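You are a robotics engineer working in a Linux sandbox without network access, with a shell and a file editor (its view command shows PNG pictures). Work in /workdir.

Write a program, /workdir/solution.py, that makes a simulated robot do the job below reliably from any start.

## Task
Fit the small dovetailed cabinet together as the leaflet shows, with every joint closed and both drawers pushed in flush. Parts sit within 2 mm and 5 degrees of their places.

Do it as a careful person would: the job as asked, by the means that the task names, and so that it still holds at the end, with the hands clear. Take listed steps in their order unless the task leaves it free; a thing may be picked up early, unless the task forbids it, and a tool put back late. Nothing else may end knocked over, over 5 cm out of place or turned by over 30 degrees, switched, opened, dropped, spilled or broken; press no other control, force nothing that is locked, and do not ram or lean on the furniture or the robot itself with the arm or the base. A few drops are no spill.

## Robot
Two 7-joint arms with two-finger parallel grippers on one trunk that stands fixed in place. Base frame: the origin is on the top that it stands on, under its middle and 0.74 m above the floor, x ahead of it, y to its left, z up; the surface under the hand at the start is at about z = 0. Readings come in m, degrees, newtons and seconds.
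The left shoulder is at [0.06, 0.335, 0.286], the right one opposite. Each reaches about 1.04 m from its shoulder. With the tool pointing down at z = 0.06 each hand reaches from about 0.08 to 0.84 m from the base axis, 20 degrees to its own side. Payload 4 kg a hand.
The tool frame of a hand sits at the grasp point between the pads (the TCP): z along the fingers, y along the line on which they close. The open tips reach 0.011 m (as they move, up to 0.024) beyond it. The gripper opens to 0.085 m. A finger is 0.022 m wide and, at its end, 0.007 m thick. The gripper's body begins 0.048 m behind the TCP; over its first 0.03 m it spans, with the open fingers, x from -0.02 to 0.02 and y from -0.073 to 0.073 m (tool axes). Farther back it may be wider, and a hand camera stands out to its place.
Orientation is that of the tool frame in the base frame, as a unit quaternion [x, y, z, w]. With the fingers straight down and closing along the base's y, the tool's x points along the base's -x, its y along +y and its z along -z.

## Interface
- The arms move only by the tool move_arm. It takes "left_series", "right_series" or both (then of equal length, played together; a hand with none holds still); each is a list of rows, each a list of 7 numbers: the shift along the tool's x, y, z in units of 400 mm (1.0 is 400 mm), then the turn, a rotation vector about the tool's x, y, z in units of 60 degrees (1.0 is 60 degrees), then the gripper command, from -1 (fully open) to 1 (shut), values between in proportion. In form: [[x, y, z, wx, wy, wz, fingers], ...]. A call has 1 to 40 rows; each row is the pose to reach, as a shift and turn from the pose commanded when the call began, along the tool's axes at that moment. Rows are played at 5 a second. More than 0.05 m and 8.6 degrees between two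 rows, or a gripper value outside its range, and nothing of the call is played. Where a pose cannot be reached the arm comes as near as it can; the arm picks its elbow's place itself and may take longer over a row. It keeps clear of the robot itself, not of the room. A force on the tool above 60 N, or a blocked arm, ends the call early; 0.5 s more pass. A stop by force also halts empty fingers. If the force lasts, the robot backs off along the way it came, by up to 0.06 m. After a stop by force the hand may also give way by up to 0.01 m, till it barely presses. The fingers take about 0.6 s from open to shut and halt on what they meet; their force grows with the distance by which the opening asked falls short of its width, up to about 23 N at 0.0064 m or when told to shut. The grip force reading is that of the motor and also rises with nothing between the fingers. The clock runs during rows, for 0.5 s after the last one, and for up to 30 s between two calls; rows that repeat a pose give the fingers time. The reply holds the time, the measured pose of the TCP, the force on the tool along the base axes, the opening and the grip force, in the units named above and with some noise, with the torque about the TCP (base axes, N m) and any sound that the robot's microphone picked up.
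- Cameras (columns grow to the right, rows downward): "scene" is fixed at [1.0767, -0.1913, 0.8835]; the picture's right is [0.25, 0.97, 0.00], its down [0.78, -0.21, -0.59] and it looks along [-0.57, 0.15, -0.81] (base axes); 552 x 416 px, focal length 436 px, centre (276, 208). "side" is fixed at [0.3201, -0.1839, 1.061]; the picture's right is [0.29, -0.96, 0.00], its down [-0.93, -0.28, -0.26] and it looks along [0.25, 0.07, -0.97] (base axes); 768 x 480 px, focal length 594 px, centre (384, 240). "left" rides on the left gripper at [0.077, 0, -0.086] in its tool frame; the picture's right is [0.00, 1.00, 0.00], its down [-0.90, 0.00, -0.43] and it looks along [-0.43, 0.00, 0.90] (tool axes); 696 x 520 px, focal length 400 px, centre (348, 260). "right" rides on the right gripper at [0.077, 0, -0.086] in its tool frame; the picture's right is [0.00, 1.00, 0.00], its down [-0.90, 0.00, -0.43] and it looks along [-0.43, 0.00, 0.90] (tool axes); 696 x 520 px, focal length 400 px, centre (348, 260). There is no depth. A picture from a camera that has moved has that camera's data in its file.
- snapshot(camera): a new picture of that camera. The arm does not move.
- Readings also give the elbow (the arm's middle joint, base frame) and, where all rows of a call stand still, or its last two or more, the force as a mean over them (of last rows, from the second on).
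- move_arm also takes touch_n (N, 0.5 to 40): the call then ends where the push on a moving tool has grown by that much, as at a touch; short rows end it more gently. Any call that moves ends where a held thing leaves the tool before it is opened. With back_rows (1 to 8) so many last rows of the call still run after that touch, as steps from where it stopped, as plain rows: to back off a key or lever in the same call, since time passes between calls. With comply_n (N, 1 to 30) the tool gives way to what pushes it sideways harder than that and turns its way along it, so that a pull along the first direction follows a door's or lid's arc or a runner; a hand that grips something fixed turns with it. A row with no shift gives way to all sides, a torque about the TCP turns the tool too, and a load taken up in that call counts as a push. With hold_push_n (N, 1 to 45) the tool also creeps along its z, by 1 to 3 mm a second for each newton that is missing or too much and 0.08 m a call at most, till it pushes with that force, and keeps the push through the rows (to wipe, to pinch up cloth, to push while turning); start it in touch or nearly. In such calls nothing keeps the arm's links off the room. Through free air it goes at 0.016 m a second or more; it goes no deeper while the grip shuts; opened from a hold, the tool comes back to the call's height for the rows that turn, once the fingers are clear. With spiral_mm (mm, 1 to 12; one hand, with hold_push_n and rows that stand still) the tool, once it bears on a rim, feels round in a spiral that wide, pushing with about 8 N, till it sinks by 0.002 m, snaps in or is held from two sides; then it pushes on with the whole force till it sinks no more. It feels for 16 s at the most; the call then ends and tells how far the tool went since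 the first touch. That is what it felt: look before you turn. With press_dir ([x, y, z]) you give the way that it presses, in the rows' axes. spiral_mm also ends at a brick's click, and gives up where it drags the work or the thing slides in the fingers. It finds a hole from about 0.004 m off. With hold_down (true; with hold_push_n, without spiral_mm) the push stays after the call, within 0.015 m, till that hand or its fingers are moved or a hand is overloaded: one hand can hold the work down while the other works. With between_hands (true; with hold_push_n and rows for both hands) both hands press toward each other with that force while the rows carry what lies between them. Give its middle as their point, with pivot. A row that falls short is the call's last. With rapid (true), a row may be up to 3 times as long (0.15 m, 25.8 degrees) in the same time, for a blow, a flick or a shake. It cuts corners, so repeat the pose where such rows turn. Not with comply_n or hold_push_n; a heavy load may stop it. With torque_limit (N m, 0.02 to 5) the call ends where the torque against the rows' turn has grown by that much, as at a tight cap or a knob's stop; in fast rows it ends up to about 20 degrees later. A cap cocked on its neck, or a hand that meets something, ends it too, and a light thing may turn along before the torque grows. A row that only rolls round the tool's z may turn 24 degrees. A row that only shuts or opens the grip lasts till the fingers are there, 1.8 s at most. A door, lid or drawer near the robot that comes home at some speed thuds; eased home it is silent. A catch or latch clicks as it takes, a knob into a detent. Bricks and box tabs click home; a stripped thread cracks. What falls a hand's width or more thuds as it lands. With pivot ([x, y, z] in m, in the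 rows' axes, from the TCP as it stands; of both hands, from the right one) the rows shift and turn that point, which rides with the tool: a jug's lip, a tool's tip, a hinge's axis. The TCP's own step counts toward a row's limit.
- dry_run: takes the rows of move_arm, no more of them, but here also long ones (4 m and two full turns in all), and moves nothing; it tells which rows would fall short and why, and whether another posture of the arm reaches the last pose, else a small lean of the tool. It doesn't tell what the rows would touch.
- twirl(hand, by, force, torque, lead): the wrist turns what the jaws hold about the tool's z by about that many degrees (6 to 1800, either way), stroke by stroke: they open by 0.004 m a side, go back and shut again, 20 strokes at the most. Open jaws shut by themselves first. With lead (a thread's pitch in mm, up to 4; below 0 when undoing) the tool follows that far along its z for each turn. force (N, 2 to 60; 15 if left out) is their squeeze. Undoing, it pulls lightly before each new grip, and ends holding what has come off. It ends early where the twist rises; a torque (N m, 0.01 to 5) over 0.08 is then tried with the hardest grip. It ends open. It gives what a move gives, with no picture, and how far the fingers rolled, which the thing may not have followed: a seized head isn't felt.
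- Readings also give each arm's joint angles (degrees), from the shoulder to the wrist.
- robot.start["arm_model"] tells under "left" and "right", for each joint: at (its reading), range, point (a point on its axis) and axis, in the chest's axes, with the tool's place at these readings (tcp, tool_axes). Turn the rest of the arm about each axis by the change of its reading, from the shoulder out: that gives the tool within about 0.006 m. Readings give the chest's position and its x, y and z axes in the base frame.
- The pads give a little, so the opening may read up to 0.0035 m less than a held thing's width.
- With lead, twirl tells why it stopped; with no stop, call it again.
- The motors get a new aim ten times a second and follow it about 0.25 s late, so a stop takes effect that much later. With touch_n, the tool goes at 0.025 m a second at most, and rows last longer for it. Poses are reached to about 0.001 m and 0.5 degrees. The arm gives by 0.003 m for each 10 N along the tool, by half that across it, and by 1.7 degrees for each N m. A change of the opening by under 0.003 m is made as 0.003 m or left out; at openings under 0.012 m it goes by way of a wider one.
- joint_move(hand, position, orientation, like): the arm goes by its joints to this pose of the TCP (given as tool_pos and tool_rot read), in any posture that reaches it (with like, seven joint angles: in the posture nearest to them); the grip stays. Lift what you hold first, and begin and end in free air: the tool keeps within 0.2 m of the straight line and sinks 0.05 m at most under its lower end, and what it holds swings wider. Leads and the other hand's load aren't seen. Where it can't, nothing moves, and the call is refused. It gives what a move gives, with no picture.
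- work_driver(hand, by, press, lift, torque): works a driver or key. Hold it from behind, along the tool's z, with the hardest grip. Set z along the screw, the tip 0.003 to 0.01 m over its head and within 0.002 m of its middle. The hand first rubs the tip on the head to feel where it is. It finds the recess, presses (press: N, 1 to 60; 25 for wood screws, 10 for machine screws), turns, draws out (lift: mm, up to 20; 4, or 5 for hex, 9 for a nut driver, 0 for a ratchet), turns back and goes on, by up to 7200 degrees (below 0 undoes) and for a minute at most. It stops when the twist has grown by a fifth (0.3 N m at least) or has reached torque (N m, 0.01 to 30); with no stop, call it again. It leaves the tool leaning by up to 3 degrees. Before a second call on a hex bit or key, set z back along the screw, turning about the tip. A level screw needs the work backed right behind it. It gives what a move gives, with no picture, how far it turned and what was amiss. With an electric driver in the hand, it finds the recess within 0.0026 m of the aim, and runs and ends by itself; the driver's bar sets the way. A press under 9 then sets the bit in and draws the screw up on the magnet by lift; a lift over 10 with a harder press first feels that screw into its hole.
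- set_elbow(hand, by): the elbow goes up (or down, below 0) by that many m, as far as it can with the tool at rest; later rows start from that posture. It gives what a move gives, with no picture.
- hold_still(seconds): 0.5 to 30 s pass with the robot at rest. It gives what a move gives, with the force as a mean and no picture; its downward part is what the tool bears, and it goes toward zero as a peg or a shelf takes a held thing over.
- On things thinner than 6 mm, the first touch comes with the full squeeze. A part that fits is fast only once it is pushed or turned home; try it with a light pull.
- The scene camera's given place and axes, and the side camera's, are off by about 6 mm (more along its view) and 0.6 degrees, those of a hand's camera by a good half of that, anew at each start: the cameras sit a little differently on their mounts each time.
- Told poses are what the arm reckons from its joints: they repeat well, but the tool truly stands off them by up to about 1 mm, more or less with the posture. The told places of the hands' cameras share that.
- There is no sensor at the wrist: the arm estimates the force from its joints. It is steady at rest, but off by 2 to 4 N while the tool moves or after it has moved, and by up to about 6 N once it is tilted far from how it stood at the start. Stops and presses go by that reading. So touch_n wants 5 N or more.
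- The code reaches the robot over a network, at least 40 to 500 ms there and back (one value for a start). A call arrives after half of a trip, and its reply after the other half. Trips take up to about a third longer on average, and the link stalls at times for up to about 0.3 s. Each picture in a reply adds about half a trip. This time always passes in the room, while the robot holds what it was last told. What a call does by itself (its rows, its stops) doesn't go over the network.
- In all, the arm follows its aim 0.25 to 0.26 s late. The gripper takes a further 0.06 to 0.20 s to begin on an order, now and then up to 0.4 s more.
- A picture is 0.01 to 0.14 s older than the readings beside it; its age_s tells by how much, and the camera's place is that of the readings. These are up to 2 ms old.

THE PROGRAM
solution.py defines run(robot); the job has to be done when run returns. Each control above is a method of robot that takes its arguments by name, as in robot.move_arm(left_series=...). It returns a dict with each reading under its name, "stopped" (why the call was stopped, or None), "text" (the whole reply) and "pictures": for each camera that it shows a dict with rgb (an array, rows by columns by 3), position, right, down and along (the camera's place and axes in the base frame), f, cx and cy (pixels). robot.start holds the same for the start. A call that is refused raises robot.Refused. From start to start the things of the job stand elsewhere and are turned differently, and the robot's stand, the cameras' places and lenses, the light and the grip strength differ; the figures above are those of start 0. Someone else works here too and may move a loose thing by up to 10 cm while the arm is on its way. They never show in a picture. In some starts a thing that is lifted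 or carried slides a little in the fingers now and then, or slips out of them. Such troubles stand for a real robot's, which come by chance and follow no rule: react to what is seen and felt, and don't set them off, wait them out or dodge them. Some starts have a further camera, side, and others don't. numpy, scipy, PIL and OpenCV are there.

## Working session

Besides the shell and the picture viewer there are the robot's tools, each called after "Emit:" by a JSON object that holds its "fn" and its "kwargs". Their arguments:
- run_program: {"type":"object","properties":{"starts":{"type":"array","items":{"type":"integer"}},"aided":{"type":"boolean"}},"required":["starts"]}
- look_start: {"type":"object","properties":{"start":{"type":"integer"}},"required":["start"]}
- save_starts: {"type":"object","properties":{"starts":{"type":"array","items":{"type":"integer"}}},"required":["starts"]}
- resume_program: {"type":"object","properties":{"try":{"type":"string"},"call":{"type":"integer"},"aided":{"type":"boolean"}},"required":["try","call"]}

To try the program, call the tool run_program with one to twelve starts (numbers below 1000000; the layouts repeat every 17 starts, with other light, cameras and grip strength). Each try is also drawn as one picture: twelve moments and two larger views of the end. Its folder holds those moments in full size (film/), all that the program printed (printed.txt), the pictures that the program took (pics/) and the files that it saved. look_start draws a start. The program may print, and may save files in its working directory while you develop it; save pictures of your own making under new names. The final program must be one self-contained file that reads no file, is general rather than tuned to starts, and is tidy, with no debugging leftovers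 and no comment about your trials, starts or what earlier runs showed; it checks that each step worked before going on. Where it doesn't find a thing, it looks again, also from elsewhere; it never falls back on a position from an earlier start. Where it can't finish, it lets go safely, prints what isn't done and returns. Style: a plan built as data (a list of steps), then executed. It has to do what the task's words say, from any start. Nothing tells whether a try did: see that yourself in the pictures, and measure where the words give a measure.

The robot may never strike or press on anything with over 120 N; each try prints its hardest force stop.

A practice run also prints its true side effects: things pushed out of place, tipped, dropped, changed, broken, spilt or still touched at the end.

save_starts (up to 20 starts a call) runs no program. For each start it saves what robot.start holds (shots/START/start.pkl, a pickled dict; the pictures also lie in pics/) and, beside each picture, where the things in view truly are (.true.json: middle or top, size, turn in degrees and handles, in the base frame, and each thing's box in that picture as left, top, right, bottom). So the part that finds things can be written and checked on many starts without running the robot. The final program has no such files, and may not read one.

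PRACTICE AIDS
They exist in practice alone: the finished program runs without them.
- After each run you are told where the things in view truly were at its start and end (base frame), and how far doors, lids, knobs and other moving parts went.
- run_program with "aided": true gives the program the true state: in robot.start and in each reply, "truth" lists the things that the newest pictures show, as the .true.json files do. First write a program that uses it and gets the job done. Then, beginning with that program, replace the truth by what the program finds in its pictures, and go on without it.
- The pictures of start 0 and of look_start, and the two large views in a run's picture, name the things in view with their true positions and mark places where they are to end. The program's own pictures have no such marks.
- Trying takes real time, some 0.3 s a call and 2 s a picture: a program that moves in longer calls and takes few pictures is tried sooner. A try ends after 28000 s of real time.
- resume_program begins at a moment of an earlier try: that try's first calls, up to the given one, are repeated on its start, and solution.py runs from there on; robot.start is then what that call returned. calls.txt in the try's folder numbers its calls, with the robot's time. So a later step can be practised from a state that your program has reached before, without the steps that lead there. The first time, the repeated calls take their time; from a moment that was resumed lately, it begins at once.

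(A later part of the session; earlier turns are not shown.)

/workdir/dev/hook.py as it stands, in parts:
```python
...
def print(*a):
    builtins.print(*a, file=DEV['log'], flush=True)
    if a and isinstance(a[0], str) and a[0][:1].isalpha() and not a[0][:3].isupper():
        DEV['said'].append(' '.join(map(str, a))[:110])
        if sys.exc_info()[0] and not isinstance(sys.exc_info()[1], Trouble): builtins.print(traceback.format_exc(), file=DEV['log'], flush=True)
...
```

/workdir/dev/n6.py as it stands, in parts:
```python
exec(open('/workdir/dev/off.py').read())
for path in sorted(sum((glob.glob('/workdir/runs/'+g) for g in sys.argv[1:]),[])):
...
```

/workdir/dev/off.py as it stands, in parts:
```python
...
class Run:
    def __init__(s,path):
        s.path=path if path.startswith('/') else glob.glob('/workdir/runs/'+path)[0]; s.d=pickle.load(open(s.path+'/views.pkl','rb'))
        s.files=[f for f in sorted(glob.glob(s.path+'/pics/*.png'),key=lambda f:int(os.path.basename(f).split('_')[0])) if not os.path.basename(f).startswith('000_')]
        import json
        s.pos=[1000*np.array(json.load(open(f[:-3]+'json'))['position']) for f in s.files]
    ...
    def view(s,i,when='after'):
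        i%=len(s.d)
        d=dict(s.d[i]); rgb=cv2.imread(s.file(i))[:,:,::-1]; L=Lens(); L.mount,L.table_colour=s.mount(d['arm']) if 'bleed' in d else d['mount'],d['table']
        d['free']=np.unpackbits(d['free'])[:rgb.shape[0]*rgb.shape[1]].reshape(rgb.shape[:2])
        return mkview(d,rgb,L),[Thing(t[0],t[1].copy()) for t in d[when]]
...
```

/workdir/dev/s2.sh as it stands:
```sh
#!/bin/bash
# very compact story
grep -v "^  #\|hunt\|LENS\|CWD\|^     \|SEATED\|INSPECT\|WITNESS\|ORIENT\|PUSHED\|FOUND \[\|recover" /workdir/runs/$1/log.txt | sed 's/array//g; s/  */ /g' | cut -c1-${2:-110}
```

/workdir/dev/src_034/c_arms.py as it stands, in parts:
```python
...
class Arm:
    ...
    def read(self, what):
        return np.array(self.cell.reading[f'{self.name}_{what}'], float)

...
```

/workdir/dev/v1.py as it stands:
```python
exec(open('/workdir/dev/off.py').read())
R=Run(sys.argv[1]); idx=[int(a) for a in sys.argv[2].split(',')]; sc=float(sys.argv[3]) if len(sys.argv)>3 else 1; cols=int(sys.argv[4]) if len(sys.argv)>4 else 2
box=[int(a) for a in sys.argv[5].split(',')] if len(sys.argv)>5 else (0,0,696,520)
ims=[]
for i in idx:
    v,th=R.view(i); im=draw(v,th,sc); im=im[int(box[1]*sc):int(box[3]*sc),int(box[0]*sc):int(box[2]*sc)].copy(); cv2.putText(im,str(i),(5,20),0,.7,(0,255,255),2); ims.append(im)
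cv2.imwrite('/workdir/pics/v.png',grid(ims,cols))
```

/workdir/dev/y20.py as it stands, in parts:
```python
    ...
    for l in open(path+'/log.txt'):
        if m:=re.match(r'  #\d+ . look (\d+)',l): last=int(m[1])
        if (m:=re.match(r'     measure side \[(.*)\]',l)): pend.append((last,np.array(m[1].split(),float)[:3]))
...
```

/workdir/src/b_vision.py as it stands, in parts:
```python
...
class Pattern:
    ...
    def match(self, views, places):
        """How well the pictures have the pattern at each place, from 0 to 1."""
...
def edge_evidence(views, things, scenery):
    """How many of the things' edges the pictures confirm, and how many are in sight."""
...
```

Emit:
{"fn": "run_program", "kwargs": {"starts": [612000,613001,614002,615003,616004,617005,618006,619007,620008,621009,622010,623011], "aided": true}}

```text
start 612000: the program ran to its end; ended at 990 s after 465 calls; force stops 0; side effects: none; picture: runs/037_start612000/film.png
truly, at the start (base frame, m): cabinet top middle [0.632, 0.143, 0.005], turned 161.0 degrees; cabinet side middle [0.245, -0.035, 0.036], turned 180.0 degrees; small drawer middle [0.639, -0.089, 0.02], turned 141.0 degrees; cabinet side middle [0.355, -0.035, 0.036], turned 0.0 degrees; small drawer middle [0.809, -0.163, 0.02], turned 99.0 degrees; divider middle [0.3, -0.035, 0.029], turned 0.0 degrees; back panel middle [0.3, 0.117, 0.028], turned 0.0 degrees; cabinet handle middle [0.198, 0.071, 0.015], turned -100.0 degrees; leaflet middle [0.58, 0.358, 0.133], turned 3.0 degrees; cabinet bottom middle [0.53, 0.045, 0.014], turned 0.0 degrees
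truly, at the end (base frame, m): cabinet top middle [0.531, 0.044, 0.064], turned 0.0 degrees; cabinet side middle [0.466, 0.045, 0.039], turned 180.0 degrees; small drawer middle [0.498, 0.032, 0.039], turned 0.0 degrees; cabinet side middle [0.596, 0.044, 0.039], turned 0.0 degrees; small drawer middle [0.563, 0.032, 0.039], turned 0.0 degrees; divider middle [0.531, 0.038, 0.039], turned 0.0 degrees; back panel middle [0.531, 0.066, 0.039], turned 0.0 degrees; cabinet handle middle [0.531, 0.044, 0.077], turned -1.0 degrees
real 2199 cpu 312 ['|', 'Trouble: the top is not where it was seen.', 'The cabinet is together.']

start 613001: the program ran to its end; ended at 662 s after 340 calls; force stops 0; side effects: none; picture: runs/037_start613001/film.png
truly, at the start (base frame, m): cabinet top middle [0.341, -0.29, 0.005], turned -176.0 degrees; cabinet side middle [0.165, 0.255, 0.036], turned 90.0 degrees; small drawer middle [0.345, 0.053, 0.02], turned 99.0 degrees; cabinet side middle [0.165, 0.145, 0.036], turned -90.0 degrees; small drawer middle [0.111, 0.049, 0.02], turned 96.0 degrees; divider middle [0.165, 0.2, 0.029], turned -90.0 degrees; back panel middle [0.317, 0.2, 0.028], turned -90.0 degrees; cabinet handle middle [0.394, 0.161, 0.015], turned -85.0 degrees; leaflet middle [0.562, 0.002, 0.133], turned -87.0 degrees; cabinet bottom middle [0.245, -0.03, 0.014], turned -90.0 degrees
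truly, at the end (base frame, m): cabinet top middle [0.245, -0.029, 0.064], turned -90.0 degrees; cabinet side middle [0.244, 0.036, 0.039], turned 90.0 degrees; small drawer middle [0.233, 0.003, 0.039], turned -89.0 degrees; cabinet side middle [0.245, -0.095, 0.039], turned -90.0 degrees; small drawer middle [0.234, -0.061, 0.039], turned -90.0 degrees; divider middle [0.239, -0.029, 0.039], turned -90.0 degrees; back panel middle [0.267, -0.029, 0.039], turned -90.0 degrees; cabinet handle middle [0.244, -0.029, 0.077], turned -89.0 degrees
real 1510 cpu 163 ['|', 'The cabinet is together.']

start 614002: the program ran to its end; ended at 854 s after 387 calls; force stops 0; side effects: none; picture: runs/037_start614002/film.png
truly, at the start (base frame, m): cabinet top middle [0.131, 0.063, 0.005], turned -75.0 degrees; cabinet side middle [0.215, 0.405, 0.036], turned 90.0 degrees; small drawer middle [0.402, 0.122, 0.02], turned 67.0 degrees; cabinet side middle [0.215, 0.295, 0.036], turned -90.0 degrees; small drawer middle [0.231, -0.208, 0.02], turned 8.0 degrees; divider middle [0.215, 0.35, 0.029], turned -90.0 degrees; back panel middle [0.367, 0.35, 0.028], turned -90.0 degrees; cabinet handle middle [0.268, 0.399, 0.015], turned 96.0 degrees; leaflet middle [0.579, 0.035, 0.133], turned -91.0 degrees; cabinet bottom middle [0.295, 0.12, 0.014], turned -90.0 degrees
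truly, at the end (base frame, m): cabinet top middle [0.294, 0.121, 0.064], turned -89.0 degrees; cabinet side middle [0.293, 0.186, 0.039], turned 90.0 degrees; small drawer middle [0.283, 0.088, 0.039], turned -88.0 degrees; cabinet side middle [0.295, 0.055, 0.039], turned -89.0 degrees; small drawer middle [0.282, 0.152, 0.039], turned -89.0 degrees; divider middle [0.288, 0.12, 0.039], turned -89.0 degrees; back panel middle [0.315, 0.12, 0.039], turned -89.0 degrees; cabinet handle middle [0.294, 0.121, 0.077], turned 91.0 degrees
real 1814 cpu 209 ['|', 'The cabinet is together.']

start 615003: the program ran to its end; ended at 1292 s after 590 calls; force stops 0; side effects: none; picture: runs/037_start615003/film.png
truly, at the start (base frame, m): cabinet top middle [0.343, -0.21, 0.005], turned -169.0 degrees; cabinet side middle [0.215, 0.355, 0.036], turned 90.0 degrees; small drawer middle [0.123, 0.008, 0.02], turned -26.0 degrees; cabinet side middle [0.215, 0.245, 0.036], turned -90.0 degrees; small drawer middle [0.192, -0.099, 0.02], turned -54.0 degrees; divider middle [0.215, 0.3, 0.029], turned -90.0 degrees; back panel middle [0.367, 0.3, 0.028], turned -90.0 degrees; cabinet handle middle [0.427, 0.115, 0.015], turned -56.0 degrees; leaflet middle [0.63, 0.16, 0.133], turned -89.0 degrees; cabinet bottom middle [0.295, 0.07, 0.014], turned -90.0 degrees
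truly, at the end (base frame, m): cabinet top middle [0.295, 0.07, 0.064], turned -91.0 degrees; cabinet side middle [0.296, 0.135, 0.039], turned 89.0 degrees; small drawer middle [0.283, 0.038, 0.039], turned -91.0 degrees; cabinet side middle [0.295, 0.005, 0.039], turned -90.0 degrees; small drawer middle [0.283, 0.102, 0.039], turned -90.0 degrees; divider middle [0.29, 0.07, 0.039], turned -91.0 degrees; back panel middle [0.317, 0.07, 0.039], turned -91.0 degrees; cabinet handle middle [0.295, 0.071, 0.077], turned -91.0 degrees
real 2585 cpu 472 ['|', 'Trouble: the top slipped out of the left hand.', 'Trouble: the top is not where it was seen.', 'Trouble: the drawer slipped out of the left hand.', 'The cabinet is together.']

start 616004: the program ran to its end; ended at 833 s after 396 calls; force stops 0; side effects: none; picture: runs/037_start616004/film.png
truly, at the start (base frame, m): cabinet top middle [0.236, -0.146, 0.005], turned -162.0 degrees; cabinet side middle [0.265, 0.355, 0.036], turned 90.0 degrees; small drawer middle [0.197, -0.012, 0.02], turned -25.0 degrees; cabinet side middle [0.265, 0.245, 0.036], turned -90.0 degrees; small drawer middle [0.461, 0.019, 0.02], turned 80.0 degrees; divider middle [0.265, 0.3, 0.029], turned -90.0 degrees; back panel middle [0.417, 0.3, 0.028], turned -90.0 degrees; cabinet handle middle [0.47, 0.166, 0.015], turned -173.0 degrees; leaflet middle [0.658, 0.045, 0.133], turned -93.0 degrees; cabinet bottom middle [0.345, 0.07, 0.014], turned -90.0 degrees
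truly, at the end (base frame, m): cabinet top middle [0.345, 0.071, 0.064], turned -91.0 degrees; cabinet side middle [0.346, 0.136, 0.039], turned 90.0 degrees; small drawer middle [0.333, 0.039, 0.039], turned -90.0 degrees; cabinet side middle [0.345, 0.006, 0.039], turned -90.0 degrees; small drawer middle [0.335, 0.102, 0.039], turned -91.0 degrees; divider middle [0.339, 0.071, 0.039], turned -91.0 degrees; back panel middle [0.367, 0.07, 0.039], turned -91.0 degrees; cabinet handle middle [0.345, 0.071, 0.077], turned -91.0 degrees
real 2138 cpu 406 ['|', 'Trouble: the drawer is not where it was seen.', 'The cabinet is together.']

start 617005: the program ran to its end; ended at 804 s after 405 calls; force stops 0; side effects: none; picture: runs/037_start617005/film.png
truly, at the start (base frame, m): cabinet top middle [0.206, -0.044, 0.005], turned -151.0 degrees; cabinet side middle [0.755, 0.035, 0.036], turned 0.0 degrees; small drawer middle [0.29, -0.16, 0.02], turned -71.0 degrees; cabinet side middle [0.645, 0.035, 0.036], turned -180.0 degrees; small drawer middle [0.223, 0.136, 0.02], turned -152.0 degrees; divider middle [0.7, 0.035, 0.029], turned -180.0 degrees; back panel middle [0.7, -0.117, 0.028], turned -180.0 degrees; cabinet handle middle [0.631, 0.107, 0.015], turned 171.0 degrees; leaflet middle [0.59, -0.329, 0.133], turned -179.0 degrees; cabinet bottom middle [0.47, -0.045, 0.014], turned -180.0 degrees
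truly, at the end (base frame, m): cabinet top middle [0.47, -0.044, 0.064], turned 179.0 degrees; cabinet side middle [0.536, -0.045, 0.039], turned -1.0 degrees; small drawer middle [0.502, -0.033, 0.039], turned 179.0 degrees; cabinet side middle [0.405, -0.043, 0.039], turned 179.0 degrees; small drawer middle [0.438, -0.032, 0.039], turned 179.0 degrees; divider middle [0.47, -0.039, 0.039], turned 179.0 degrees; back panel middle [0.471, -0.066, 0.039], turned 179.0 degrees; cabinet handle middle [0.471, -0.044, 0.077], turned 179.0 degrees
real 1989 cpu 305 ['|', 'Trouble: the drawer slipped out of the right hand.', 'Trouble: the drawer is not where it was seen.', 'The cabinet is together.']

start 618006: the program ran to its end; ended at 799 s after 399 calls; force stops 0; side effects: none; picture: runs/037_start618006/film.png
truly, at the start (base frame, m): cabinet top middle [0.293, -0.15, 0.005], turned 42.0 degrees; cabinet side middle [0.165, 0.305, 0.036], turned 90.0 degrees; small drawer middle [0.166, -0.302, 0.02], turned 163.0 degrees; cabinet side middle [0.165, 0.195, 0.036], turned -90.0 degrees; small drawer middle [0.135, -0.113, 0.02], turned -159.0 degrees; divider middle [0.165, 0.25, 0.029], turned -90.0 degrees; back panel middle [0.317, 0.25, 0.028], turned -90.0 degrees; cabinet handle middle [0.137, -0.019, 0.015], turned -44.0 degrees; leaflet middle [0.582, 0.021, 0.133], turned -90.0 degrees; cabinet bottom middle [0.245, 0.02, 0.014], turned -90.0 degrees
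truly, at the end (base frame, m): cabinet top middle [0.246, 0.02, 0.064], turned -90.0 degrees; cabinet side middle [0.246, 0.085, 0.039], turned 90.0 degrees; small drawer middle [0.234, 0.053, 0.039], turned -90.0 degrees; cabinet side middle [0.245, -0.045, 0.039], turned -90.0 degrees; small drawer middle [0.233, -0.012, 0.039], turned -90.0 degrees; divider middle [0.24, 0.02, 0.039], turned -90.0 degrees; back panel middle [0.267, 0.02, 0.039], turned -90.0 degrees; cabinet handle middle [0.246, 0.02, 0.077], turned -90.0 degrees
real 1660 cpu 163 ['|', 'The cabinet is together.']

start 619007: the program ran to its end; ended at 969 s after 418 calls; force stops 0; side effects: none; picture: runs/037_start619007/film.png
truly, at the start (base frame, m): cabinet top middle [0.074, -0.19, 0.005], turned 118.0 degrees; cabinet side middle [0.215, 0.255, 0.036], turned 90.0 degrees; small drawer middle [0.17, 0.007, 0.02], turned -40.0 degrees; cabinet side middle [0.215, 0.145, 0.036], turned -90.0 degrees; small drawer middle [0.389, 0.055, 0.02], turned -146.0 degrees; divider middle [0.215, 0.2, 0.029], turned -90.0 degrees; back panel middle [0.367, 0.2, 0.028], turned -90.0 degrees; cabinet handle middle [0.151, 0.171, 0.015], turned -68.0 degrees; leaflet middle [0.612, 0.007, 0.133], turned -85.0 degrees; cabinet bottom middle [0.295, -0.03, 0.014], turned -90.0 degrees
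truly, at the end (base frame, m): cabinet top middle [0.074, -0.19, 0.005], turned 118.0 degrees; cabinet side middle [0.215, 0.255, 0.036], turned 90.0 degrees; small drawer middle [0.17, 0.007, 0.02], turned -40.0 degrees; cabinet side middle [0.591, -0.229, 0.005], turned 96.0 degrees; small drawer middle [0.3, -0.194, 0.02], turned -2.0 degrees; divider middle [0.215, 0.2, 0.029], turned -90.0 degrees; back panel middle [0.367, 0.2, 0.028], turned -90.0 degrees; cabinet handle middle [0.151, 0.171, 0.015], turned -68.0 degrees
real 1850 cpu 319 ['Trouble: the fingers did not close on the side.', 'Trouble: the fingers did not close on the side.', 'Trouble: the fingers did not close on the side.', 'Trouble: the fingers did not close on the side.', 'Trouble: the fingers did not close on the side.', 'Not done: fit the right side; fit the left side; fit the back panel; fit the divider; look the open carcass ov']

start 620008: the program ran to its end; ended at 1019 s after 431 calls; force stops 0; side effects: none; picture: runs/037_start620008/film.png
truly, at the start (base frame, m): cabinet top middle [0.015, -0.149, 0.005], turned -123.0 degrees; cabinet side middle [0.115, 0.255, 0.036], turned 90.0 degrees; small drawer middle [0.384, -0.295, 0.02], turned 138.0 degrees; cabinet side middle [0.115, 0.145, 0.036], turned -90.0 degrees; small drawer middle [0.186, -0.167, 0.02], turned 70.0 degrees; divider middle [0.115, 0.2, 0.029], turned -90.0 degrees; back panel middle [0.267, 0.2, 0.028], turned -90.0 degrees; cabinet handle middle [0.222, 0.09, 0.015], turned -165.0 degrees; leaflet middle [0.499, 0.002, 0.133], turned -97.0 degrees
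truly, at the end (base frame, m): cabinet top middle [0.195, -0.03, 0.064], turned -91.0 degrees; cabinet side middle [0.195, 0.035, 0.039], turned 89.0 degrees; small drawer middle [0.182, 0.002, 0.039], turned -90.0 degrees; cabinet side middle [0.194, -0.096, 0.039], turned -91.0 degrees; small drawer middle [0.182, -0.063, 0.039], turned -90.0 degrees; divider middle [0.189, -0.031, 0.039], turned -90.0 degrees; back panel middle [0.216, -0.031, 0.039], turned -91.0 degrees; cabinet handle middle [0.195, -0.03, 0.077], turned 90.0 degrees
real 1851 cpu 189 ['|', 'The cabinet is together.']

start 621009: the program ran to its end; ended at 858 s after 396 calls; force stops 0; side effects: none; picture: runs/037_start621009/film.png
truly, at the start (base frame, m): cabinet top middle [0.319, -0.148, 0.005], turned -1.0 degrees; cabinet side middle [0.265, 0.355, 0.036], turned 90.0 degrees; small drawer middle [0.244, -0.32, 0.02], turned -127.0 degrees; cabinet side middle [0.265, 0.245, 0.036], turned -90.0 degrees; small drawer middle [0.181, -0.22, 0.02], turned -55.0 degrees; divider middle [0.265, 0.3, 0.029], turned -90.0 degrees; back panel middle [0.417, 0.3, 0.028], turned -90.0 degrees; cabinet handle middle [0.43, 0.017, 0.009], turned -53.0 degrees; leaflet middle [0.644, 0.032, 0.133], turned -100.0 degrees; cabinet bottom middle [0.345, 0.07, 0.014], turned -90.0 degrees
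truly, at the end (base frame, m): cabinet top middle [0.345, 0.07, 0.064], turned -90.0 degrees; cabinet side middle [0.346, 0.135, 0.039], turned 90.0 degrees; small drawer middle [0.334, 0.038, 0.039], turned -90.0 degrees; cabinet side middle [0.345, 0.005, 0.039], turned -90.0 degrees; small drawer middle [0.333, 0.102, 0.039], turned -91.0 degrees; divider middle [0.34, 0.07, 0.039], turned -90.0 degrees; back panel middle [0.367, 0.07, 0.039], turned -90.0 degrees; cabinet handle middle [0.345, 0.07, 0.077], turned -91.0 degrees
real 1696 cpu 141 ['|', 'The cabinet is together.']

start 622010: the program ran to its end; ended at 999 s after 448 calls; force stops 0; side effects: none; picture: runs/037_start622010/film.png
truly, at the start (base frame, m): cabinet top middle [0.118, -0.128, 0.005], turned -119.0 degrees; cabinet side middle [0.165, 0.255, 0.036], turned 90.0 degrees; small drawer middle [0.338, -0.22, 0.02], turned 99.0 degrees; cabinet side middle [0.165, 0.145, 0.036], turned -90.0 degrees; small drawer middle [0.184, -0.267, 0.02], turned -96.0 degrees; divider middle [0.165, 0.2, 0.029], turned -90.0 degrees; back panel middle [0.317, 0.2, 0.028], turned -90.0 degrees; cabinet handle middle [0.087, -0.095, 0.015], turned -113.0 degrees; leaflet middle [0.546, -0.076, 0.133], turned -98.0 degrees; cabinet bottom middle [0.245, -0.03, 0.014], turned -90.0 degrees
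truly, at the end (base frame, m): cabinet top middle [0.244, -0.031, 0.064], turned -90.0 degrees; cabinet side middle [0.244, 0.034, 0.039], turned 90.0 degrees; small drawer middle [0.232, 0.001, 0.039], turned -90.0 degrees; cabinet side middle [0.244, -0.096, 0.039], turned -90.0 degrees; small drawer middle [0.232, -0.063, 0.039], turned -90.0 degrees; divider middle [0.239, -0.031, 0.039], turned -90.0 degrees; back panel middle [0.266, -0.031, 0.039], turned -90.0 degrees; cabinet handle middle [0.245, -0.031, 0.077], turned -90.0 degrees
real 2057 cpu 261 ['|', 'Trouble: the drawer slipped out of the left hand.', 'Trouble: the drawer slipped out of the left hand.', 'The cabinet is together.']

start 623011: the program ran to its end; ended at 841 s after 424 calls; force stops 0; side effects: none; picture: runs/037_start623011/film.png
truly, at the start (base frame, m): cabinet top middle [0.648, -0.142, 0.005], turned 14.0 degrees; cabinet side middle [0.295, -0.085, 0.036], turned 180.0 degrees; small drawer middle [0.826, -0.177, 0.02], turned 163.0 degrees; cabinet side middle [0.405, -0.085, 0.036], turned 0.0 degrees; small drawer middle [0.602, 0.135, 0.02], turned -156.0 degrees; divider middle [0.35, -0.085, 0.029], turned 0.0 degrees; back panel middle [0.35, 0.067, 0.028], turned 0.0 degrees; cabinet handle middle [0.582, -0.098, 0.015], turned -6.0 degrees; leaflet middle [0.625, 0.319, 0.133], turned 1.0 degrees; cabinet bottom middle [0.58, -0.005, 0.014], turned 0.0 degrees
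truly, at the end (base frame, m): cabinet top middle [0.581, -0.005, 0.064], turned 0.0 degrees; cabinet side middle [0.515, -0.004, 0.039], turned 179.0 degrees; small drawer middle [0.549, -0.017, 0.039], turned 0.0 degrees; cabinet side middle [0.646, -0.005, 0.039], turned 0.0 degrees; small drawer middle [0.613, -0.017, 0.039], turned 0.0 degrees; divider middle [0.581, -0.01, 0.039], turned 0.0 degrees; back panel middle [0.581, 0.017, 0.039], turned 0.0 degrees; cabinet handle middle [0.581, -0.005, 0.077], turned 0.0 degrees
real 2084 cpu 341 ['|', 'Trouble: the back panel slipped out of the left hand.', 'The cabinet is together.']
```

```bash
cd /workdir && grep -H "TUMBLE" runs/037_*/log.txt | grep -v done | sed 's/runs.037_start//; s/.log.txt//; s/\[.*//' | tr '\n' ';' | cut -c1-2000; echo; dev/s2.sh 037_start619007 120 | awk '/TUMBLE done/{f=1} f' | head -50; awk '/fingers did not close/{n++} n==1' runs/037_start619007/log.txt | cut -c1-170 | tail -22
```

```text
612000:TUMBLE impossible handle 2;612000:TUMBLED drawer 2 ;612000:TUMBLED drawer 5 ;613001:TUMBLE impossible handle 2;613001:TUMBLED drawer 9 ;614002:TUMBLE impossible handle 2;614002:TUMBLE impossible top 1;614002:TUMBLE trouble the left arm has no free way;615003:TUMBLE impossible handle 2;615003:TUMBLE trouble the drawer slipped out of the left hand;616004:TUMBLE impossible handle 2;616004:TUMBLE impossible top 5;616004:TUMBLED drawer 1 ;617005:TUMBLE impossible handle 2;617005:TUMBLE trouble the drawer slipped out of the right hand;618006:TUMBLE impossible handle 2;618006:TUMBLED drawer 2 ;618006:TUMBLE impossible drawer 5;619007:TUMBLE impossible handle 2;619007:TUMBLED drawer 9 ;620008:TUMBLE impossible handle 2;620008:TUMBLE impossible top 1;620008:TUMBLED drawer 2 ;620008:TUMBLED drawer 6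 ;621009:TUMBLED by a fall handle 4.215218213500486;621009:TUMBLE impossible drawer 1;622010:TUMBLE impossible handle 2;622010:TUMBLE impossible top 5;622010:TUMBLE impossible drawer 1;623011:TUMBLE impossible handle 2;623011:TUMBLE trouble the drawer is not where it was seen;

TUMBLE done
REFOUND True drawer [ 300.02 -192.72 21.49 0.3 -0.15 -1.66] False
REFOUND True handle [150.91 171.14 16.54 0.1 -0.11 112.1 ] False
===== fit ('side',)
PICK side right cost 33 w 60 open 80 lean 0 grip [ 0. 0. 26.] at [215. 144. 37.] 
Trouble: the right hand met something: stopped in row 4 (right hand): the force on the tool changed by as much as was as
PUTDOWN right [ 540. -300. 29.65 -0. -0. -120. ]
Trouble: the side slipped out of the right hand.
REFOUND True side [ 554.95 -242.63 7.25 116.46 -20.24 116.61] False
===== fit ('side',)
PICK side right cost 76 w 59 open 79 lean 30 grip [ 6. -0. 18.] at [ 555. -242. 6.] DETOUR
Trouble: the fingers did not close on the side.
===== fit ('side',)
PICK side right cost 79 w 59 open 79 lean 40 grip [-8. 0. 17.] at [ 558. -241. 6.] DETOUR
Trouble: the fingers did not close on the side.
===== fit ('side',)
PICK side right cost 140 w 59 open 79 lean 40 grip [-8. -0. 17.] at [ 560. -240. 5.] DETOUR
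Trouble: the fingers did not close on the side.
REFOUND True side [ 569.77 -240.2 7.04 123.15 -9.24 123.01] False
===== fit ('side',)
PICK side right cost 116 w 59 open 79 lean 30 grip [ 6. 0. 18.] at [ 569. -240. 6.] DETOUR
Trouble: the fingers did not close on the side.
===== fit ('side',)
PICK side right cost 159 w 59 open 79 lean 40 grip [-8. -0. 17.] at [ 574. -238. 6.] DETOUR
Trouble: the fingers did not close on the side.
===== fit ('side',)
PICK side right cost 158 w 59 open 79 lean 30 grip [ 6. 0. 18.] at [ 578. -236. 6.] DETOUR
Trouble: the fingers did not close on the side.
REFOUND True side [ 586.06 -232.33 7.1 -126.96 -1.52 -127.17] False
===== fit ('side',)
PICK side right cost 194 w 59 open 79 lean 30 grip [ 6. -0. 18.] at [ 586. -232. 6.] DETOUR
Trouble: the fingers did not close on the side.
REFOUND True side [ 590.84 -228.68 7.02 -124.48 -7.23 -124.59] False
===== withdraw 
Not done: fit the right side; fit the left side; fit the back panel; fit the divider; look the open carcass over; fit th
  #149 r look 31 
     measure handle [151.25 170.99  14.7   -0.01   0.   112.1 ] grade 0.84 True
  #150 r move_  [134.3 180.4 146.5] F [-0.2  0.8  0.2] w 85.3 t 364   
  #151 r joint  [232.8  13.2 154.5] q [ 76.  27.  -2. 106.  22.  58.  49.] dq 2 w 85.3 t 366   
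  #152 r move_  [232.7  13.7 154.3] F [ 0.4  3.2 -2.2] w 85.3 t 367   
  #153 r look 32 
     measure jig [295.26 -30.27   0.14   0.1   -0.04 -90.11] grade 0.77 True
INSPECT creep 2.5
===== fit ('side',)
PICK side right cost 79 w 59 open 79 lean 40 grip [-8.  0. 17.] at [ 558. -241.    6.] DETOUR
  #154 r move_  [232.7  13.7 154.3] F [ 0.5  3.2 -2.1] w 79.2 t 387   CPU 18
  #155 r joint  [ 118.9 -182.4  212.6] q [ 13.  38.   4. 126. -26.  86.  96.] dq 4 w 79.2 t 390   
  #156 r joint  [ 548.2 -287.    74.4] q [-19.  46.  -0. 103. -55.  52. 139.] dq 0 w 79.2 t 393   
  #157 r look 33 
     measure side [ 558.26 -241.64    6.25  120.34  -13.81  120.27] grade 0.78 True
  #158 r move_ {'touch_n': 9} [ 551.6 -267.9   51.3] F [-2.3  0.  -0.8] w 79.2 t 396   
  #159 r move_ {'touch_n': 9} [ 556.9 -246.8   26.7] F [-4.1 -2.7  4.8] w 80.3 t 398   
  #160 r look 34 
     measure side [ 558.04 -241.49    6.    120.39  -13.75  120.3 ] grade 0.80 True
  #161 r move_ {'touch_n': 9} [ 556.8 -246.6   26.6] F [-4.  -2.5  4.9] w 80.3 t 399   
  #162 r move_  [ 557.4 -247.9   35.9] F [-8.8 -3.4 22. ] w 0.0 t 401   
  #163 r move_  [ 557.2 -247.9   35.5] F [-2.1  0.4  0.1] w 79.2 t 404   
```

```bash
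cd /workdir && awk '/PICK side right cost 33/{f=1} f' runs/037_start619007/log.txt | cut -c1-200 | head -48; python3 dev/v1.py 037_start619007 33,34,35,36 1 2
```

```text
PICK side right cost 33 w 60 open 80 lean 0 grip [ 0.  0. 26.] at [215. 144.  37.] 
  #64 r move_  [236.7 233.8 140. ] F [ 0.   0.3 -0.8] w 79.9 t 181   
  #65 r joint  [215.  143.9 127.5] q [73. 36.  1. 91. -1. 53. 19.] dq 1 w 79.9 t 182   
  #66 r look 13 
     measure side [214.59 144.79  36.42  -0.     0.01 -90.06] grade 0.77 True
  #67 r move_ {'touch_n': 9} [214.7 144.6  97.2] F [ 0.9  2.5 -0.3] w 79.9 t 185   
  #68 r move_ {'touch_n': 9} [214.4 144.4  63. ] F [ 0.4  1.9 -1. ] w 79.9 t 187   
  #69 r look 14 
     measure side [214.97 144.84  37.03  -0.05  -0.1  -90.06] grade 0.69 True
  #70 r move_  [214.4 144.6  63.3] F [ 0.5  2.  -1.1] w 60.1 t 189   
  #71 r move_  [214.4 144.7 128.1] F [ 0.5  1.3 -0.7] w 60.1 t 192   
  #72 r joint  [289.7  43.7 127. ] q [ 58.  28.  -0. 106.   0.  42.  31.] dq 1 w 60.1 t 193   
  #73 r joint  [294.6 -95.8  94.4] q [ 44.  23.  -2. 125.   1.  31.  44.] dq 2 w 60.1 t 195   
  #74 r look 15 
  #75 r look 16 
     hunt 0.69 [-0.02  0.01  0.02]
     hunt 0.69 [-0.03  0.03  0.03]
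     TRUE    rel [65.  0. 53.] tilt 0 yaw 0.0
     observe rel [65.24  0.1  53.44  0.06  0.29 -0.01] grip [ 0.23 -0.03 26.22] jig [294.72 -30.31   0.64  -0.06  -0.07 -90.14] grade 0.69 0.80 
  #76 r move_ {'touch_n': 9} [294.8 -95.4  94.3] F [ 0.4  0.9 -0.4] w 60.1 t 198   
  #77 r move_ {'touch_n': 9} [294.7 -95.3  87.7] F [-0.1  1.3  0.2] w 60.1 t 199 STOP stopped in row 4 (right hand): the force on the tool changed by as much as was asked; the commanded pose now l  
Trouble: the right hand met something: stopped in row 4 (right hand): the force on the tool changed by as much as was asked; the commanded pose now lies on the row's line, as far along as the tool got
===== recover 
  #78 r move_  [294.9 -95.1  94. ] F [ 1.4  0.5 -1.6] w 60.1 t 200   
PUTDOWN right [ 540.   -300.     29.65   -0.     -0.   -120.  ]
  #79 r joint  [308.2 -80.7 107.7] q [ 42.  23.  -3. 121.   1.  35.  45.] dq 2 w 60.5 t 202   
  #80 r joint  [ 523.3 -263.6  120.1] q [ 8. 33. -0. 98.  0. 49. 55.] dq 4 w 2.5 t 204 STOP stopped (right hand): the held thing left the tool; the commanded pose is now the measured one  
Trouble: the side slipped out of the right hand.
===== recover 
  #81 r move_  [ 522.2 -259.5  185.6] F [ 1.1  1.  -0.7] w 0.0 t 207   
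  #82 r move_  [ 522.3 -259.5  185.5] F [ 1.2  1.1 -0.8] w 85.3 t 208   
  #83 r joint  [ 532.2 -247.9  146.2] q [ 7. 31. -2. 96. -2. 50. 53.] dq 2 w 85.3 t 210   
  #84 r move_  [ 532.1 -247.5  146.5] F [ 0.   1.2 -1. ] w 85.3 t 211   
  #85 r look 17 
  #86 r move_  [ 532.1 -247.5  146.4] F [ 0.   1.1 -1. ] w 85.3 t 212   
  #87 r joint  [ 534.6 -262.9  145.9] q [ 8. 31. -0. 96.  0. 51. -3.] dq 1 w 85.3 t 216   
  #88 r joint  [ 535.1 -277.8  146.9] q [  9.  31.   2.  96.   3.  51. -60.] dq 2 w 85.3 t 220   
  #89 r move_  [ 535.1 -277.8  146.6] F [ 0.1  1.9 -1.4] w 85.3 t 221   
  #90 r look 18 
     measure side [214.97 144.84  37.03  -0.05  -0.1  -90.06] grade 0.00 False
REFOUND True side [ 554.95 -242.63    7.25  116.46  -20.24  116.61] False
  #91 r move_  [ 535.1 -277.8  146.7] F [ 0.1  1.9 -1.3] w 85.3 t 245   CPU 23
  #92 r joint  [ 144.3 -189.6  266.3] q [ 65. -20.   0. 130.   4.  69. -66.] dq 0 w 85.3 t 249   
  #93 r move_  [ 144.6 -189.5  266.3] F [ 0.7  1.2 -0.6] w 85.3 t 250   
  #94 r look 19 
     measure top [  73.6  -188.94    4.95    0.01   -0.    -62.32] grade 0.89 True
  #95 r move_  [ 144.6 -189.5  266.4] F [ 0.7  1.2 -0.5] w 85.3 t 251   
  #96 r joint  [ 316.5 -201.9  152.9] q [ 30.  10.   1. 129.   4.  39. -62.] dq 1 w 85.3 t 253   
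```

View /workdir/pics/v.png

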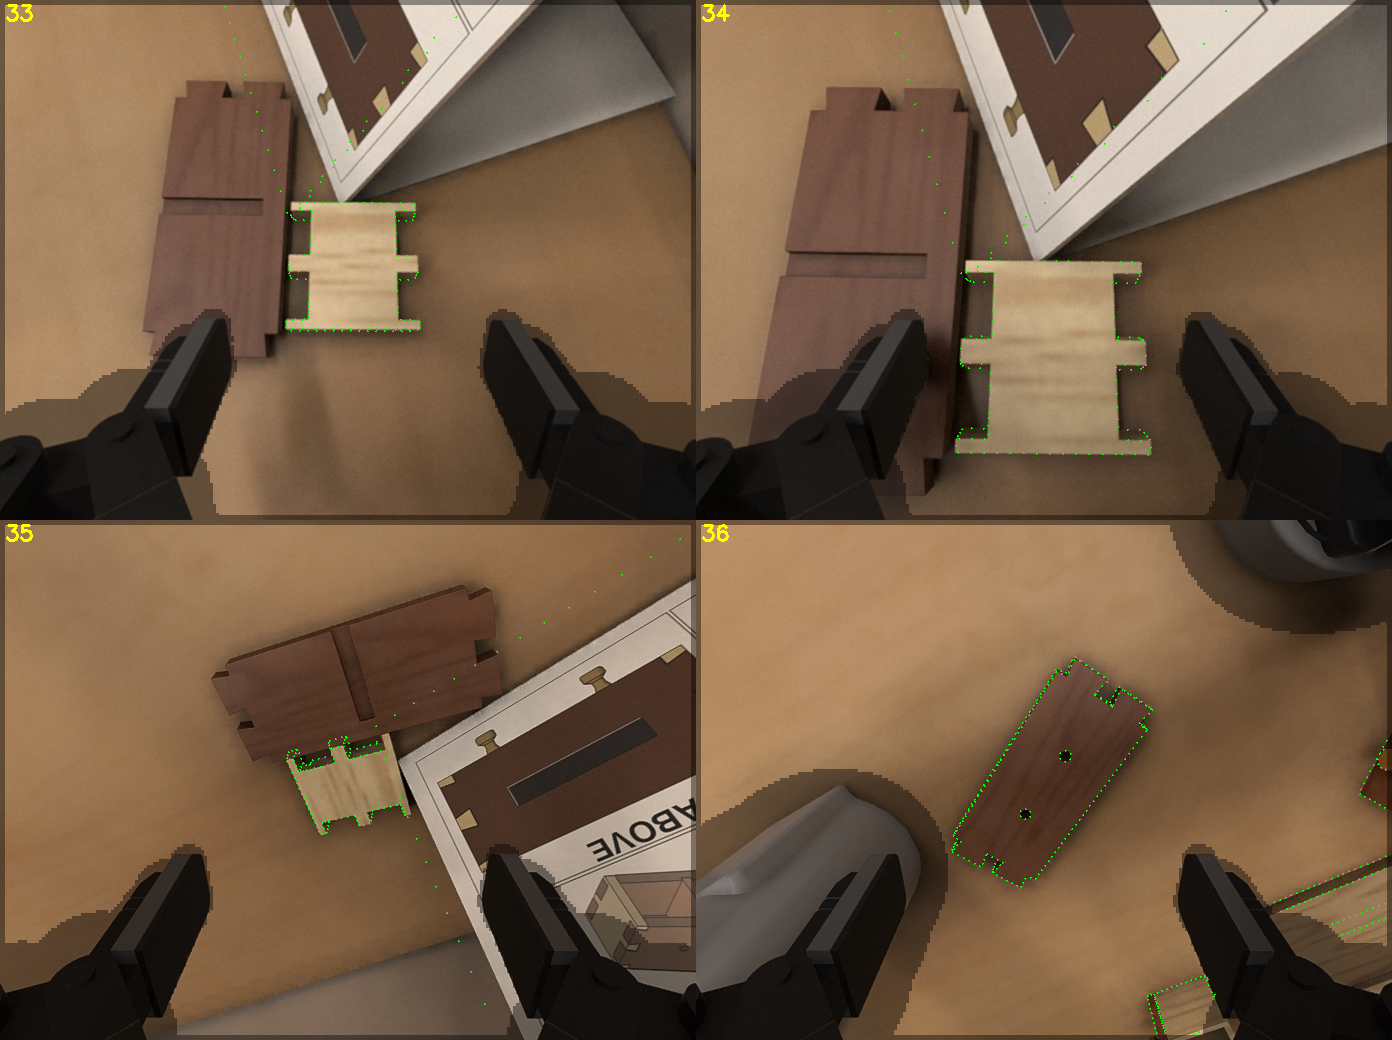

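```bash
cd /workdir && python3 dev/v1.py 037_start619007 14,15,16,32 1 2 && cp pics/v.png pics/v2.png; sed -n 70,82p runs/037_start619007/calls.txt; ls runs/037_start619007/film; ls runs/037_start619007/pics | grep png | sed -n 16,26p | tr '\n' ' '
```

```text
70 189.1 s move_arm
71 191.7 s move_arm
72 193.3 s joint_move
73 194.9 s joint_move
74 195.1 s snapshot
75 195.3 s snapshot
76 197.6 s move_arm
77 199.0 s move_arm
78 200.0 s move_arm
79 201.6 s joint_move
80 204.0 s joint_move
81 206.6 s move_arm
82 208.4 s move_arm
00_0s.png
01_56s.png
02_81s.png
03_107s.png
04_169s.png
05_211s.png
06_320s.png
07_408s.png
08_508s.png
09_637s.png
10_787s.png
11_969s.png
075_right.png 080_right.png 083_right.png 086_right.png 092_right.png 093_right.png 105_right.png 110_right.png 115_right.png 119_right.png 124_right.png 
```

View /workdir/pics/v2.png

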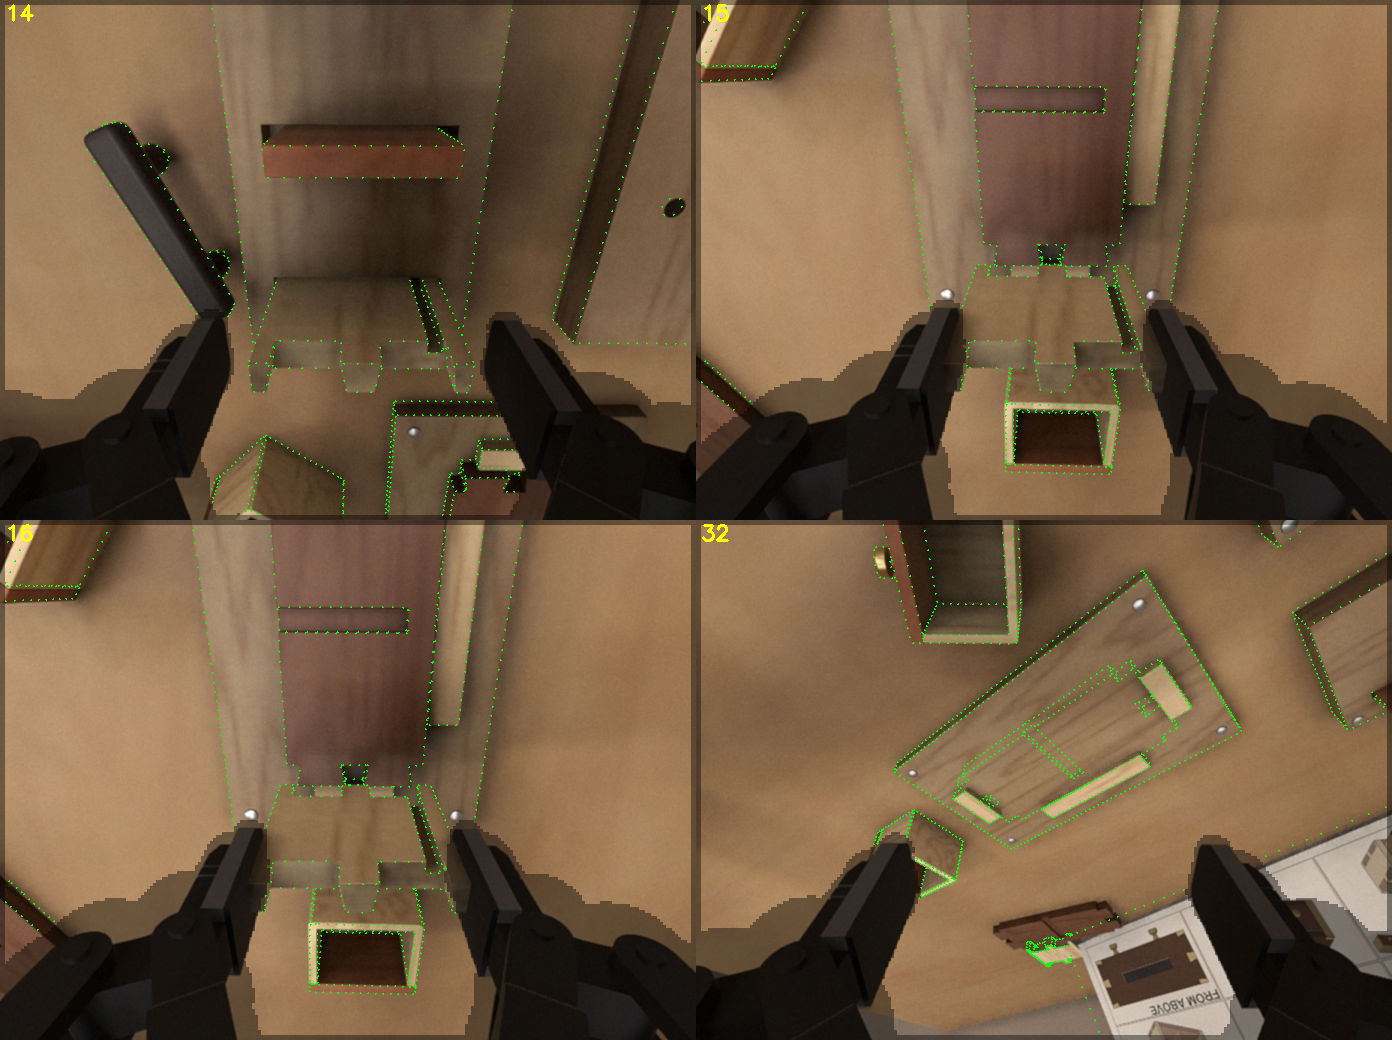

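```bash
cd /workdir && grep -h "met something" runs/02[5-9]_*/log.txt runs/03*/log.txt | wc -l; grep -B4 "^Trouble.*met something" runs/02[5-9]_*/log.txt runs/03*/log.txt | grep -v "hunt\|look" | sed 's/runs.//; s/.log.txt//' | cut -c1-165; cat > dev/n7.py <<'E'
exec(open('/workdir/dev/off.py').read())
import re
for path in sorted(sum((glob.glob('/workdir/runs/'+g) for g in sys.argv[1:]),[])):
    if not os.path.exists(path+'/views.pkl'): continue
    R=Run(path); last=None; o=[]; idx=[]
    for l in open(path+'/log.txt'):
        if m:=re.match(r'  #\d+ . look (\d+)',l): last=int(m[1])
        if l.startswith('     measure jig') and last<len(R.d): idx.append(last)
    for i in idx:
        v,th=R.view(i); cab=[t for t,d in zip(th,R.d[i]['after']) if d[2] is not None]
        c,s=edge_evidence([v],cab,th); o.append('%d:%.2f/%.0f'%(len(cab),c/s,s))
    print(path[14:],*o,flush=True)
E
OMP_NUM_THREADS=1 timeout 500 python3 dev/n7.py '037_*' '036_*' > /tmp/a.txt & OMP_NUM_THREADS=1 timeout 500 python3 dev/n7.py '033_*' '030_*' '029_*' > /tmp/b.txt; wait; cat /tmp/a.txt /tmp/b.txt | cut -c1-150
```

```text
2
036_start604004-     measure drawer [122.65   9.86  19.64   0.11  -0.04 -26.07] grade 0.78 True
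036_start604004-  #445 l move_ {'touch_n': 9} [128.   21.3  71.3] F [-0.5  0.4  1.2] w 74.8 t 971   
036_start604004-  #446 l move_ {'touch_n': 9} [128.1  20.9  52. ] F [-1.1 -0.7  2.5] w 75.2 t 974 STOP stopped in row 8 (left hand): the force on the tool changed by
036_start604004:Trouble: the left hand met something: stopped in row 8 (left hand): the force on the tool changed by as much as was asked; the commanded pose now lie
--
037_start619007-     TRUE    rel [65.  0. 53.] tilt 0 yaw 0.0
037_start619007-     observe rel [65.24  0.1  53.44  0.06  0.29 -0.01] grip [ 0.23 -0.03 26.22] jig [294.72 -30.31   0.64  -0.06  -0.07 -90.14] grade 0.69 0.80 
037_start619007-  #76 r move_ {'touch_n': 9} [294.8 -95.4  94.3] F [ 0.4  0.9 -0.4] w 60.1 t 198   
037_start619007-  #77 r move_ {'touch_n': 9} [294.7 -95.3  87.7] F [-0.1  1.3  0.2] w 60.1 t 199 STOP stopped in row 4 (right hand): the force on the tool changed by
037_start619007:Trouble: the right hand met something: stopped in row 4 (right hand): the force on the tool changed by as much as was asked; the commanded pose now l
036_start600000 1:0.91/33 5:0.86/71 9:0.82/94 9:0.77/96
036_start601001 1:0.90/34 1:0.90/34 5:0.88/76 7:0.87/81 8:0.85/89 8:0.85/88 9:0.83/96 9:0.82/92
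036_start602002 1:0.87/32 5:0.87/75 9:0.84/89
036_start603003 1:0.89/33 5:0.85/74 9:0.80/96
036_start604004 1:0.87/34 1:0.85/28 1:0.87/33 5:0.91/74 5:0.88/44 7:0.85/79 9:0.82/94
036_start605005 1:0.86/35 1:0.91/34 5:0.89/72 5:0.92/74 9:0.85/92 9:0.85/93
036_start606006 1:0.84/33 5:0.86/74 9:0.81/95
036_start607007 1:0.84/34 1:0.84/34 5:0.83/78 5:0.82/77 5:0.83/69 9:0.80/95 9:0.79/95
036_start608008
036_start609009 1:0.89/34 5:0.89/74
036_start610010 1:0.81/34
036_start611011 1:0.88/34 5:0.89/73 9:0.84/98
037_start612000 1:0.91/33 5:0.89/78 5:0.88/74 9:0.82/98
037_start613001 1:0.86/34 5:0.85/74 9:0.83/94
037_start614002 1:0.87/34 1:0.87/34 5:0.81/72 9:0.81/97 9:0.81/97
037_start615003 1:0.88/35 1:0.88/36 5:0.85/75 5:0.87/76 5:0.86/76 8:0.83/88 9:0.83/92 9:0.84/94
037_start616004 1:0.87/33 5:0.89/71 8:0.86/90 9:0.83/91 9:0.85/93
037_start617005 1:0.89/34 1:0.90/33 5:0.89/73 7:0.86/80 7:0.86/78 9:0.83/93
037_start618006 1:0.89/34 5:0.91/77 9:0.83/92 9:0.85/94
037_start619007 1:0.85/34 1:0.20/33 1:0.26/34 1:0.22/34 1:0.23/34 1:0.21/33 1:0.25/34 1:0.24/34 1:0.23/34
037_start620008 1:0.87/34 5:0.82/75
037_start621009 1:0.90/34 5:0.89/70 9:0.83/93 9:0.85/92
037_start622010 1:0.91/33 5:0.87/73 8:0.84/83 8:0.83/82 9:0.81/89 9:0.85/89
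037_start623011 1:0.87/34 1:0.84/32 3:0.89/77 5:0.85/78 9:0.79/96
029_start142 1:0.85/31 3:0.88/72 5:0.89/74 5:0.90/66 9:0.82/97 9:0.82/99
029_start144 5:0.92/77 9:0.84/94 9:0.84/91
029_start146 5:0.87/69 9:0.83/94
029_start150 5:0.90/72 8:0.86/86 9:0.83/97
029_start156 3:0.88/74 5:0.90/71 9:0.86/94
029_start500016 2:0.88/55 5:0.91/70 5:0.90/58 7:0.86/79 9:0.82/92 9:0.83/89
029_start501002 2:0.92/52 3:0.74/73 2:0.36/51 1:0.28/27 1:0.23/30 1:0.20/33 1:0.25/27 1:0.24/32 1:0.22/30
029_start502003 4:0.88/72 5:0.87/72 5:0.87/75 7:0.85/80 9:0.81/95
030_start157 5:0.86/74 5:0.90/75 9:0.84/97
030_start158 5:0.89/73 7:0.82/82 9:0.79/97 9:0.80/94
030_start159 5:0.87/74 9:0.80/94
030_start160 5:0.85/73 9:0.80/91
030_start161 5:0.90/75 9:0.82/99 9:0.80/99
030_start501002 3:0.78/66 5:0.92/73 6:0.87/71 9:0.86/95
033_start174 5:0.86/71 8:0.82/84 8:0.81/86 8:0.83/84 9:0.80/93
033_start175 5:0.87/76 9:0.78/95 9:0.82/101
033_start176 1:0.86/30 5:0.91/74 5:0.88/72 9:0.83/93
033_start177 5:0.88/72 9:0.83/89 9:0.85/89
033_start178 5:0.84/74 9:0.83/96 9:0.83/94
033_start179 5:0.90/73 9:0.85/92 9:0.86/90
033_start180 5:0.85/74 5:0.86/75 9:0.83/91 9:0.82/94
033_start181 5:0.89/75 9:0.82/99 9:0.85/91
033_start182 4:0.87/66 5:0.88/76 9:0.80/94
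033_start183 1:0.78/28 4:0.89/73 5:0.86/73 8:0.86/88 8:0.85/88 9:0.83/90
033_start184 5:0.89/72 9:0.82/95 9:0.80/93
033_start186 5:0.85/72 6:0.86/74 7:0.87/80 7:0.86/82 9:0.84/91
```

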